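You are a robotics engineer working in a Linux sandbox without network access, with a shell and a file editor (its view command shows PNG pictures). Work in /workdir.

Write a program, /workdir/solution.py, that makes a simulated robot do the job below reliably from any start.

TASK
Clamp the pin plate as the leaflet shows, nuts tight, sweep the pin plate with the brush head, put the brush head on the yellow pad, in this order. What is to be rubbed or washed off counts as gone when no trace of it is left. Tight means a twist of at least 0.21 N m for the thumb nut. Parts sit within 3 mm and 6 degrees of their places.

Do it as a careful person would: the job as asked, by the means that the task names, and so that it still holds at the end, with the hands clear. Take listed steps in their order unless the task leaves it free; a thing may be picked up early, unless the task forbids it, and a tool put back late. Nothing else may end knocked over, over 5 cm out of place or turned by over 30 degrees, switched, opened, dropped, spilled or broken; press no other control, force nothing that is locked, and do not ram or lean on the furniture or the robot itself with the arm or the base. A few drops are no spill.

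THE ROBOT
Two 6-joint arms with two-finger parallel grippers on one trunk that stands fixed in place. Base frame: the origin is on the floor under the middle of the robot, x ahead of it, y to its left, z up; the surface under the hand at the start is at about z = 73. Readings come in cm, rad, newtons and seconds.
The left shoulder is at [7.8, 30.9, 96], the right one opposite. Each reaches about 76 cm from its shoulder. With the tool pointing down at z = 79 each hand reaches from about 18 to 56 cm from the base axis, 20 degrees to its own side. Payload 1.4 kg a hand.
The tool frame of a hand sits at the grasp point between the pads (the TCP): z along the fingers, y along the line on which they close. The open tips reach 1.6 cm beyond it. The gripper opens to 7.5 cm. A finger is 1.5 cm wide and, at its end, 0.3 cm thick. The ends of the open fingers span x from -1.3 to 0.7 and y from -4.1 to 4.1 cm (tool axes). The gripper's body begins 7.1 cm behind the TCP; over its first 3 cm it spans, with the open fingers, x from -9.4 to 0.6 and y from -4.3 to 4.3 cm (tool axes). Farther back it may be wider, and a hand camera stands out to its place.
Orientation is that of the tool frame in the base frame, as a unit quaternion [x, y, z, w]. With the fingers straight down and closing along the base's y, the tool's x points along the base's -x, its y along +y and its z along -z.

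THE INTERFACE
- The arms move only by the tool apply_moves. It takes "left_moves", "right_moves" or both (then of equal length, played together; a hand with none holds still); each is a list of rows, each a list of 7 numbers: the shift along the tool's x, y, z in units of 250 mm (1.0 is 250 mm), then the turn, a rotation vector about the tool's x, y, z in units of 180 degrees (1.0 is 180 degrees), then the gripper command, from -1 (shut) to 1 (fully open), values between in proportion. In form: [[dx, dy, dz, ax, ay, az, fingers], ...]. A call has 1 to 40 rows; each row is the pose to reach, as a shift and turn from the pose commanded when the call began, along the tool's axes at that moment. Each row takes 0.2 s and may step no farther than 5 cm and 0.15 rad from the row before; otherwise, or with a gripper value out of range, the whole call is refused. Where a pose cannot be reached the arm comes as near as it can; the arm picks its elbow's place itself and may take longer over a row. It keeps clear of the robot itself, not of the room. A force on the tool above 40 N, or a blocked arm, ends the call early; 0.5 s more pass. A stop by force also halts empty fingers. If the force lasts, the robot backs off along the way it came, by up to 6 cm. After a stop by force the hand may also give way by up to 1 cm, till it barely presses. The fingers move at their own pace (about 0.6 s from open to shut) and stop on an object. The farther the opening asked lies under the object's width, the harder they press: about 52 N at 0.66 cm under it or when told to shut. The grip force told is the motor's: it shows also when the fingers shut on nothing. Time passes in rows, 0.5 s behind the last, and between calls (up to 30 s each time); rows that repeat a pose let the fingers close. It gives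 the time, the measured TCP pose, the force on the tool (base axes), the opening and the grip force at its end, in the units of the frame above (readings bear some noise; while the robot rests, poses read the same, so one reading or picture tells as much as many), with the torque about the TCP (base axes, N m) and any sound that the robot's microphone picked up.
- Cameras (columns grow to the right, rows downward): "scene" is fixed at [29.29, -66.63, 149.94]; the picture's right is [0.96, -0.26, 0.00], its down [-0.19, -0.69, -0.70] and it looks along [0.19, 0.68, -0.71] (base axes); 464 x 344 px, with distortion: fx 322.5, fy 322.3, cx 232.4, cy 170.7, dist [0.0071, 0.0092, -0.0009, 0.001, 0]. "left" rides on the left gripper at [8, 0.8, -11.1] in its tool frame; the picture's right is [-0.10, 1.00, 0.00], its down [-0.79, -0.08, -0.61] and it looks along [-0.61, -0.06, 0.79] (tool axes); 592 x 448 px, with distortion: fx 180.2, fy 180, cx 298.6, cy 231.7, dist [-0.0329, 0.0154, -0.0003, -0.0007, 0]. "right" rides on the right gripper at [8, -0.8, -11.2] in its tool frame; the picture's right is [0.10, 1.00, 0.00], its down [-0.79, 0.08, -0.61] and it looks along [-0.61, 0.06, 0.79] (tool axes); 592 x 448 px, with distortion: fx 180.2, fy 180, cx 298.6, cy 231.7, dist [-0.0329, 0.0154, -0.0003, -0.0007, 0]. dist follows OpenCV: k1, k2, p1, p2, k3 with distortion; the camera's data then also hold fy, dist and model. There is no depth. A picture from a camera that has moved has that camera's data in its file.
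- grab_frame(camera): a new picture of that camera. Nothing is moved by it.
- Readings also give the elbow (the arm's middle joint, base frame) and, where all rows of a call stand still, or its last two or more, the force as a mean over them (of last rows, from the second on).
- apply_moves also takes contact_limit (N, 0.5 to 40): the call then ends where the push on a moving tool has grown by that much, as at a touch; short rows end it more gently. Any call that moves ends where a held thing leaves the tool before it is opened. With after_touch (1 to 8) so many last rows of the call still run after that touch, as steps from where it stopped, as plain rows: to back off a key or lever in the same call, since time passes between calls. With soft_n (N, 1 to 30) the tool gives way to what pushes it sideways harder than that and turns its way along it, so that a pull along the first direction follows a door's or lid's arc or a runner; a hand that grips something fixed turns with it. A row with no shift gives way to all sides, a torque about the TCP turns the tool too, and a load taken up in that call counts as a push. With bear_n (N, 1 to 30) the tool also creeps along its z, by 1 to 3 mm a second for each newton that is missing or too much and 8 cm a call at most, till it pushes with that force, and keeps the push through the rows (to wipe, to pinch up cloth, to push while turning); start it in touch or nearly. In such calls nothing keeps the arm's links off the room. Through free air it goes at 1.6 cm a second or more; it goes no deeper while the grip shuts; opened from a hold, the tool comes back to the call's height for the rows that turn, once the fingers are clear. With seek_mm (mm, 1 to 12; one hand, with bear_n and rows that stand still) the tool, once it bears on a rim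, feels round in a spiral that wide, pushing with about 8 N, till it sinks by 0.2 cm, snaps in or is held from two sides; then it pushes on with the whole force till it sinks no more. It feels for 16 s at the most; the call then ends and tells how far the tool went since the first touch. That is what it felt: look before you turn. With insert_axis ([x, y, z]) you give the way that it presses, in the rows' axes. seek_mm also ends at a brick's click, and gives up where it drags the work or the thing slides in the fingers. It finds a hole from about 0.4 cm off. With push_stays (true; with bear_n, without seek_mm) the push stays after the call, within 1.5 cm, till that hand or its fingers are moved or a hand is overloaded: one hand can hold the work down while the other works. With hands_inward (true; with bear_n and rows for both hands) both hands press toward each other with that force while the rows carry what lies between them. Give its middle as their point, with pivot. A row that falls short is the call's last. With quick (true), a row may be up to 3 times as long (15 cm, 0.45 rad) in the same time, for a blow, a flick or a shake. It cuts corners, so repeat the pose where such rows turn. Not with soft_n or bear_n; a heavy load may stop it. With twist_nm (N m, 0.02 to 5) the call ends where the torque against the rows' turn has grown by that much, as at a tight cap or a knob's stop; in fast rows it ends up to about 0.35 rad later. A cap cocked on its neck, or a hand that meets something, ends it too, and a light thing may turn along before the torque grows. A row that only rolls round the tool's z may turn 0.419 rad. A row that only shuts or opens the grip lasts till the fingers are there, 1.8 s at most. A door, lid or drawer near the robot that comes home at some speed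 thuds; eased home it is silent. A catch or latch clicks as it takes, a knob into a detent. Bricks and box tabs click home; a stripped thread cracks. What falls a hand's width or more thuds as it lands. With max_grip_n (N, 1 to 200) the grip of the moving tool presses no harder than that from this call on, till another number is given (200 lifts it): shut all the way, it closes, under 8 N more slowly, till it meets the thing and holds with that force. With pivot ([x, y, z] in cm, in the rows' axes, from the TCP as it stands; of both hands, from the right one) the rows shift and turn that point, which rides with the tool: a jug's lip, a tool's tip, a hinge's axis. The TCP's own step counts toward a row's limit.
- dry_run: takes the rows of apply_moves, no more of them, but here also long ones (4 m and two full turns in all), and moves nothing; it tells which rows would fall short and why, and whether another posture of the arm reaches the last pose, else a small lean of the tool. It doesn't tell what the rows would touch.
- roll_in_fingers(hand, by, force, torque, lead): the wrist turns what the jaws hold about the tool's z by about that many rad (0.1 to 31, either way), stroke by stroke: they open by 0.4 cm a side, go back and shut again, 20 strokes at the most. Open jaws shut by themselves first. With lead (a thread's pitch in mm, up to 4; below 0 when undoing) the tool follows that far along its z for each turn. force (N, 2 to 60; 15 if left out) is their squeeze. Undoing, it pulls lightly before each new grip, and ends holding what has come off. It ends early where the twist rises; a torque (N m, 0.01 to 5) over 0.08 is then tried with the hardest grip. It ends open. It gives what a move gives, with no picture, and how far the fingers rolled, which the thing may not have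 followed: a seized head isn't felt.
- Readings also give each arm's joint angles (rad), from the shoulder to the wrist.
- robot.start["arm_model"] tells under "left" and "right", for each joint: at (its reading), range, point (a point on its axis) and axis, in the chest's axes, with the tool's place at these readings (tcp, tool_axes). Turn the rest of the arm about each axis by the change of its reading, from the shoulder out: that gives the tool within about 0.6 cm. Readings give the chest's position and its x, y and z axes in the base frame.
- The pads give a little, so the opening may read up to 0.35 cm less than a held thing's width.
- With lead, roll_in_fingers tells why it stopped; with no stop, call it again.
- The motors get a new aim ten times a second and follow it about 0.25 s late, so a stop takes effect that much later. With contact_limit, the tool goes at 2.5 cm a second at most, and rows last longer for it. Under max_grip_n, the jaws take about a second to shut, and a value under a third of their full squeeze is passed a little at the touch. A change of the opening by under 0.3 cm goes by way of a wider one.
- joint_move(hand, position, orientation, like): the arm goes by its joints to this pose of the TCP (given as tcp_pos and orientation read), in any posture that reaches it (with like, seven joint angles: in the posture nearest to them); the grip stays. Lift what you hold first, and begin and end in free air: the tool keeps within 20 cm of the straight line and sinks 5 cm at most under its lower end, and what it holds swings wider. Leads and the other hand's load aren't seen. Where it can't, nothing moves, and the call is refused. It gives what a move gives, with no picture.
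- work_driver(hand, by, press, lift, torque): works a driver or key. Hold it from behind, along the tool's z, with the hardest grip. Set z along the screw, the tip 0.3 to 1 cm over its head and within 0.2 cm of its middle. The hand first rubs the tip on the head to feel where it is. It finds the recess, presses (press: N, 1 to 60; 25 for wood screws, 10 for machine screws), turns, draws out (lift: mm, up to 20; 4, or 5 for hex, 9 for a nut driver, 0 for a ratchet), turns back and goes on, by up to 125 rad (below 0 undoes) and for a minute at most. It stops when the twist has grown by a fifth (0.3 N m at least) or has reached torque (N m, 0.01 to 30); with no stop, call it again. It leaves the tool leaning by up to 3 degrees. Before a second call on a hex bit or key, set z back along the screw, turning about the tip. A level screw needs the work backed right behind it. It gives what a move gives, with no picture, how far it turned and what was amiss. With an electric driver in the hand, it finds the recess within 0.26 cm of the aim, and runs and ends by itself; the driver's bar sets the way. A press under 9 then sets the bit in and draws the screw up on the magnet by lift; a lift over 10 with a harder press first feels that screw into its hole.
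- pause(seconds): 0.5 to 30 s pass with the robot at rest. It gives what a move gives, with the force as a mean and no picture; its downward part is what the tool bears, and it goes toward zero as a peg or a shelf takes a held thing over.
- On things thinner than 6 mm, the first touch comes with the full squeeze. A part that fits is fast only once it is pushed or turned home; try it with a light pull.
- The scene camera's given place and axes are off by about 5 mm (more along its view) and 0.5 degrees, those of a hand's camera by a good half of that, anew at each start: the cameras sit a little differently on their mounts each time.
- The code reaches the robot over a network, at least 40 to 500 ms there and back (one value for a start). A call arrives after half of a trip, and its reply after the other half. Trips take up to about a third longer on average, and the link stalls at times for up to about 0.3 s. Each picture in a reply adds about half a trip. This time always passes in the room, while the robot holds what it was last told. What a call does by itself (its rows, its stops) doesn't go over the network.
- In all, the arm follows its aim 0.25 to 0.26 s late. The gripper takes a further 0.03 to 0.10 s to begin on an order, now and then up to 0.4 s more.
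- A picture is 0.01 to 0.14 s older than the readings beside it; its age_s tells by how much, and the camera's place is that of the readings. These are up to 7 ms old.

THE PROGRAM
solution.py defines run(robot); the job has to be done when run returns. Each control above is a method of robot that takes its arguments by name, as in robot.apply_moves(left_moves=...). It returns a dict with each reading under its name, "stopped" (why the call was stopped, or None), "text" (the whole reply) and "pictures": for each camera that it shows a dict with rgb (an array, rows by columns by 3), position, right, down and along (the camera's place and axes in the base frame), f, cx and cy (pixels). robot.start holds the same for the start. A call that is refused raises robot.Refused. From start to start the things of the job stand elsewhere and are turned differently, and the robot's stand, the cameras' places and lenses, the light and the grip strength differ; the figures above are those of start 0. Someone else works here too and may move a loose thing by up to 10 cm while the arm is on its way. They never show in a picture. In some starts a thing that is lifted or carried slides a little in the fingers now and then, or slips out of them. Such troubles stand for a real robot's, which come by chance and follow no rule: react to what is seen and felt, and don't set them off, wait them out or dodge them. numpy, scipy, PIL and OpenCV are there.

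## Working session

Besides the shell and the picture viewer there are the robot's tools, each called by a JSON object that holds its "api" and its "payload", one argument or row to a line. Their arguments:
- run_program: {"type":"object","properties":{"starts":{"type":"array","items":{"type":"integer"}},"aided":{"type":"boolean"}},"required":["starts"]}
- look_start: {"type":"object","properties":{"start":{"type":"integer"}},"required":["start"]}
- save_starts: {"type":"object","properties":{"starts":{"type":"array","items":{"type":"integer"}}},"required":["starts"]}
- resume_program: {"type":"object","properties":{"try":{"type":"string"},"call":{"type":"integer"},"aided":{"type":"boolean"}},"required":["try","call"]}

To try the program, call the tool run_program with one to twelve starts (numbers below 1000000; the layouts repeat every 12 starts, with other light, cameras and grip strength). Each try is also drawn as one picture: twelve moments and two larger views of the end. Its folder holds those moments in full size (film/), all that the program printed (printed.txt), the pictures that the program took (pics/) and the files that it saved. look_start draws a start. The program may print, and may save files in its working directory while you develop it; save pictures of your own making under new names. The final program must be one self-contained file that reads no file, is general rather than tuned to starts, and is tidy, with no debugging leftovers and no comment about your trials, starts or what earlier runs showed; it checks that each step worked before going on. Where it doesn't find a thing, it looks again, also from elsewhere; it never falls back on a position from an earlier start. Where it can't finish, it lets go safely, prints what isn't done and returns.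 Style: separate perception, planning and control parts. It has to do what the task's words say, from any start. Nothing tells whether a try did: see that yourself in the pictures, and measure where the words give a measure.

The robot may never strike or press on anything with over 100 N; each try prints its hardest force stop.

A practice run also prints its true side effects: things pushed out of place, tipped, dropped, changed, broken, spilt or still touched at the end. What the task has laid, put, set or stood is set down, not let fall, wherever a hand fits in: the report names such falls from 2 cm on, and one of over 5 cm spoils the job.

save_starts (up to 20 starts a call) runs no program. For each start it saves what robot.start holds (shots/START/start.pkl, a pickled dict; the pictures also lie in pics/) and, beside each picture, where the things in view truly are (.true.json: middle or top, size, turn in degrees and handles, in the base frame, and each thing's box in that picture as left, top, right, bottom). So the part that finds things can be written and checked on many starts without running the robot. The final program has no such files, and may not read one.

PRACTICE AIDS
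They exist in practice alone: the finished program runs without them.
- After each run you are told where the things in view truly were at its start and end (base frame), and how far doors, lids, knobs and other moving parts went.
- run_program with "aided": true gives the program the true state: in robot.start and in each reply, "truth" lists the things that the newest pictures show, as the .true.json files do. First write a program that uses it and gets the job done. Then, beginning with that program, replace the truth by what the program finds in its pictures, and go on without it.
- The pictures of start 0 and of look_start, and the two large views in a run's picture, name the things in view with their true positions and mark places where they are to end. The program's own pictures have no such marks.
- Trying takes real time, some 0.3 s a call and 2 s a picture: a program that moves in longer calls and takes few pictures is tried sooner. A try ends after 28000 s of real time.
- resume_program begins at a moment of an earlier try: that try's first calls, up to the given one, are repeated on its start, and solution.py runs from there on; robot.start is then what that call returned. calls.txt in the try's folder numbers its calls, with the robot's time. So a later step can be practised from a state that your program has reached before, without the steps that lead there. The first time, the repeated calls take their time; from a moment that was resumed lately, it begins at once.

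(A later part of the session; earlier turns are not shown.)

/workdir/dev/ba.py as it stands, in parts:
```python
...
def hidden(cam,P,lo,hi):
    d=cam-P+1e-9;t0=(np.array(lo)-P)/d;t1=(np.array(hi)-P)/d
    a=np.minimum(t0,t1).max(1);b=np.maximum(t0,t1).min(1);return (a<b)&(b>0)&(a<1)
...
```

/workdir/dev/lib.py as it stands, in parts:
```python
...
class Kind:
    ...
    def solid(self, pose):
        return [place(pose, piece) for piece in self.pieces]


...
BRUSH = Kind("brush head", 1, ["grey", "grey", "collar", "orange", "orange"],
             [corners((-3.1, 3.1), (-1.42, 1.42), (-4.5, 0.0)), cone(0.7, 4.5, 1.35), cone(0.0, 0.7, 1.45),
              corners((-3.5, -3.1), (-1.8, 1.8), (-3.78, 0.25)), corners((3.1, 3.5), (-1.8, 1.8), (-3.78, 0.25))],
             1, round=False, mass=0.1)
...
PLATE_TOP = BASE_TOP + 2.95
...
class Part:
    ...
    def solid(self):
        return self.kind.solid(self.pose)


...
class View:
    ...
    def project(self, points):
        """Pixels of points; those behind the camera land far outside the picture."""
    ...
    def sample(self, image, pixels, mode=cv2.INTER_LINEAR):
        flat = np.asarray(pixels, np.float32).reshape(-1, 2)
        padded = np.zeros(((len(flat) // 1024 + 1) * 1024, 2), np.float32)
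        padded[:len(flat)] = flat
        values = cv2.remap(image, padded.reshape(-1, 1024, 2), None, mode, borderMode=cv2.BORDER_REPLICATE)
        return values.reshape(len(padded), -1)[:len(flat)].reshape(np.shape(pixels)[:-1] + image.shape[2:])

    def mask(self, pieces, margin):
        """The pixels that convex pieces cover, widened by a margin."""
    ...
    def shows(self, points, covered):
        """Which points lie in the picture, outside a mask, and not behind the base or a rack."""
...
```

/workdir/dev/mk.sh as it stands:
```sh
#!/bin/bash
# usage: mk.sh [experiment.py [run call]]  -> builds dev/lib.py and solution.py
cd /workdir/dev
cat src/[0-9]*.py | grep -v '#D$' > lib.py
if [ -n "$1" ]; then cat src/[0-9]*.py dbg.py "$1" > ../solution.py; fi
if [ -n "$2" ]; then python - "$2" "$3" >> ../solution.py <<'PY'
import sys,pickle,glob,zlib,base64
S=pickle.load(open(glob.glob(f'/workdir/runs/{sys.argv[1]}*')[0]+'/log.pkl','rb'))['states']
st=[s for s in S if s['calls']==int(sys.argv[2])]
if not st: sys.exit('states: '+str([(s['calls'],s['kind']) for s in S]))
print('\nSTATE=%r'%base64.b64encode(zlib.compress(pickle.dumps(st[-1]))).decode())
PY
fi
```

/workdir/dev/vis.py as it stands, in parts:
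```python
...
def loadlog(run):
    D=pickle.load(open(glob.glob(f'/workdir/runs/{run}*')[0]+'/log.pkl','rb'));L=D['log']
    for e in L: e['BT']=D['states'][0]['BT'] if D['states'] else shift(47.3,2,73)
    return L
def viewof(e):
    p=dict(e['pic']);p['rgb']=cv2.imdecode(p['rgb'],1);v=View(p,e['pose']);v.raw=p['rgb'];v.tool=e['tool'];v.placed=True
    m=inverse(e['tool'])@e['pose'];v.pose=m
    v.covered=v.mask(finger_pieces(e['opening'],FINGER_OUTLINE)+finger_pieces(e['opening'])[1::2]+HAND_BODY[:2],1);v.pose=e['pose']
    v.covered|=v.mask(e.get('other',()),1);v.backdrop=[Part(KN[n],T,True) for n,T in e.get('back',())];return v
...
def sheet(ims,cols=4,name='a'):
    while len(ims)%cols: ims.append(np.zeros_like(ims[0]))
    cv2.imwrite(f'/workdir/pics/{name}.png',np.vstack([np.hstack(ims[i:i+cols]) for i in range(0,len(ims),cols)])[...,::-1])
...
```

View /workdir/pics/a.png

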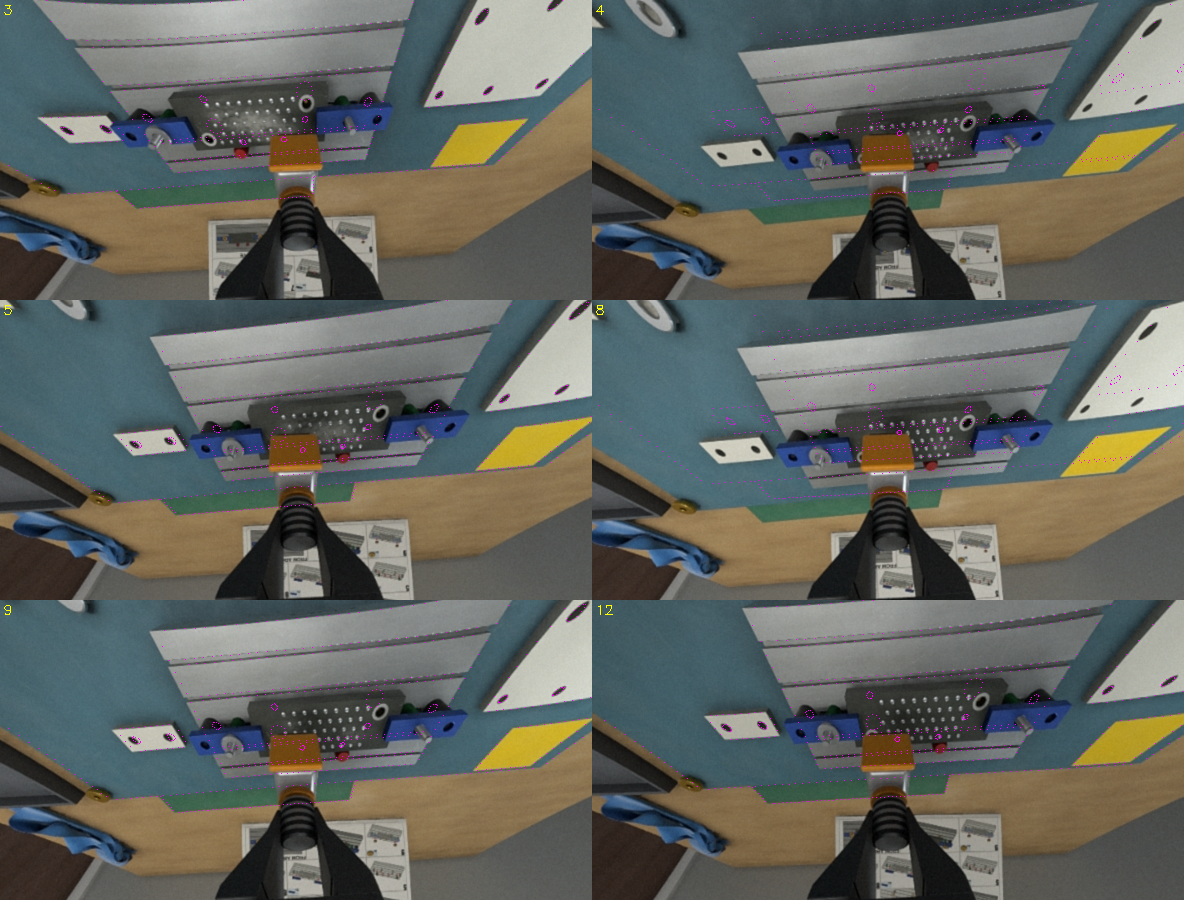

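```bash
cd /workdir/dev; cp -r src src_bak4; cat >> src/50_scene.py <<'E'


def plate_shades(view):
    """The log brightness of the clamped plate's top between its pins; not a number where it is hidden."""
    places = np.stack(np.meshgrid(np.arange(-2.5, 2.51, 0.1), np.arange(-5.2, 5.21, 0.1), [PLATE_TOP]), -1)[:, :, 0]
    light = np.log(view.sample(view.image, view.project(places)).mean(-1) + 12)
    shades = cv2.GaussianBlur(cv2.morphologyEx(light, cv2.MORPH_OPEN, np.ones((7, 7), np.uint8)), (0, 0), 3)
    return np.where(view.shows(places, view.covered), shades, np.nan)


def unevenness(shades):
    """How far the lightest place stands out."""
    return np.nanmax(shades) - np.nanmedian(shades)
E
./mk.sh; cat > t.py <<'E'
from vis import *
L=loadlog('025_start21');ims=[];last=None
for i in (3,7,11,15,19,23,5,9,12,16,20,24,29,30,31):
    e=L[i];v=viewof(e)
    if e['held']: v.covered|=v.mask(BRUSH.solid(e['tool']@e['hold']),8)
    s=plate_shades(v);print(i,'abs %.3f'%unevenness(s),'' if last is None else 'change %.3f'%unevenness(last-s));last=s
    im=np.nan_to_num(128+400*(s-np.nanmedian(s))).clip(0,255).astype(np.uint8).T[::-1,::-1];im=cv2.resize(np.dstack([im]*3),None,fx=3,fy=3);cv2.putText(im,f'{i}',(3,14),0,.45,(255,255,0),1);ims.append(im)
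sheet(ims,3)
E
OMP_NUM_THREADS=1 python t.py
```

```text
3 abs 0.447 
7 abs 0.147 change 0.491
11 abs 0.113 change 0.196
15 abs 0.096 change 0.036
19 abs 0.123 change 0.033
23 abs 0.115 change 0.048
5 abs 0.295 change 0.256
9 abs 0.202 change 0.448
12 abs 0.111 change 0.189
16 abs 0.094 change 0.039
20 abs 0.100 change 0.024
24 abs 0.095 change 0.038
29 abs 0.201 change 0.534
30 abs 0.198 change 0.132
31 abs 0.399 change 0.257
```

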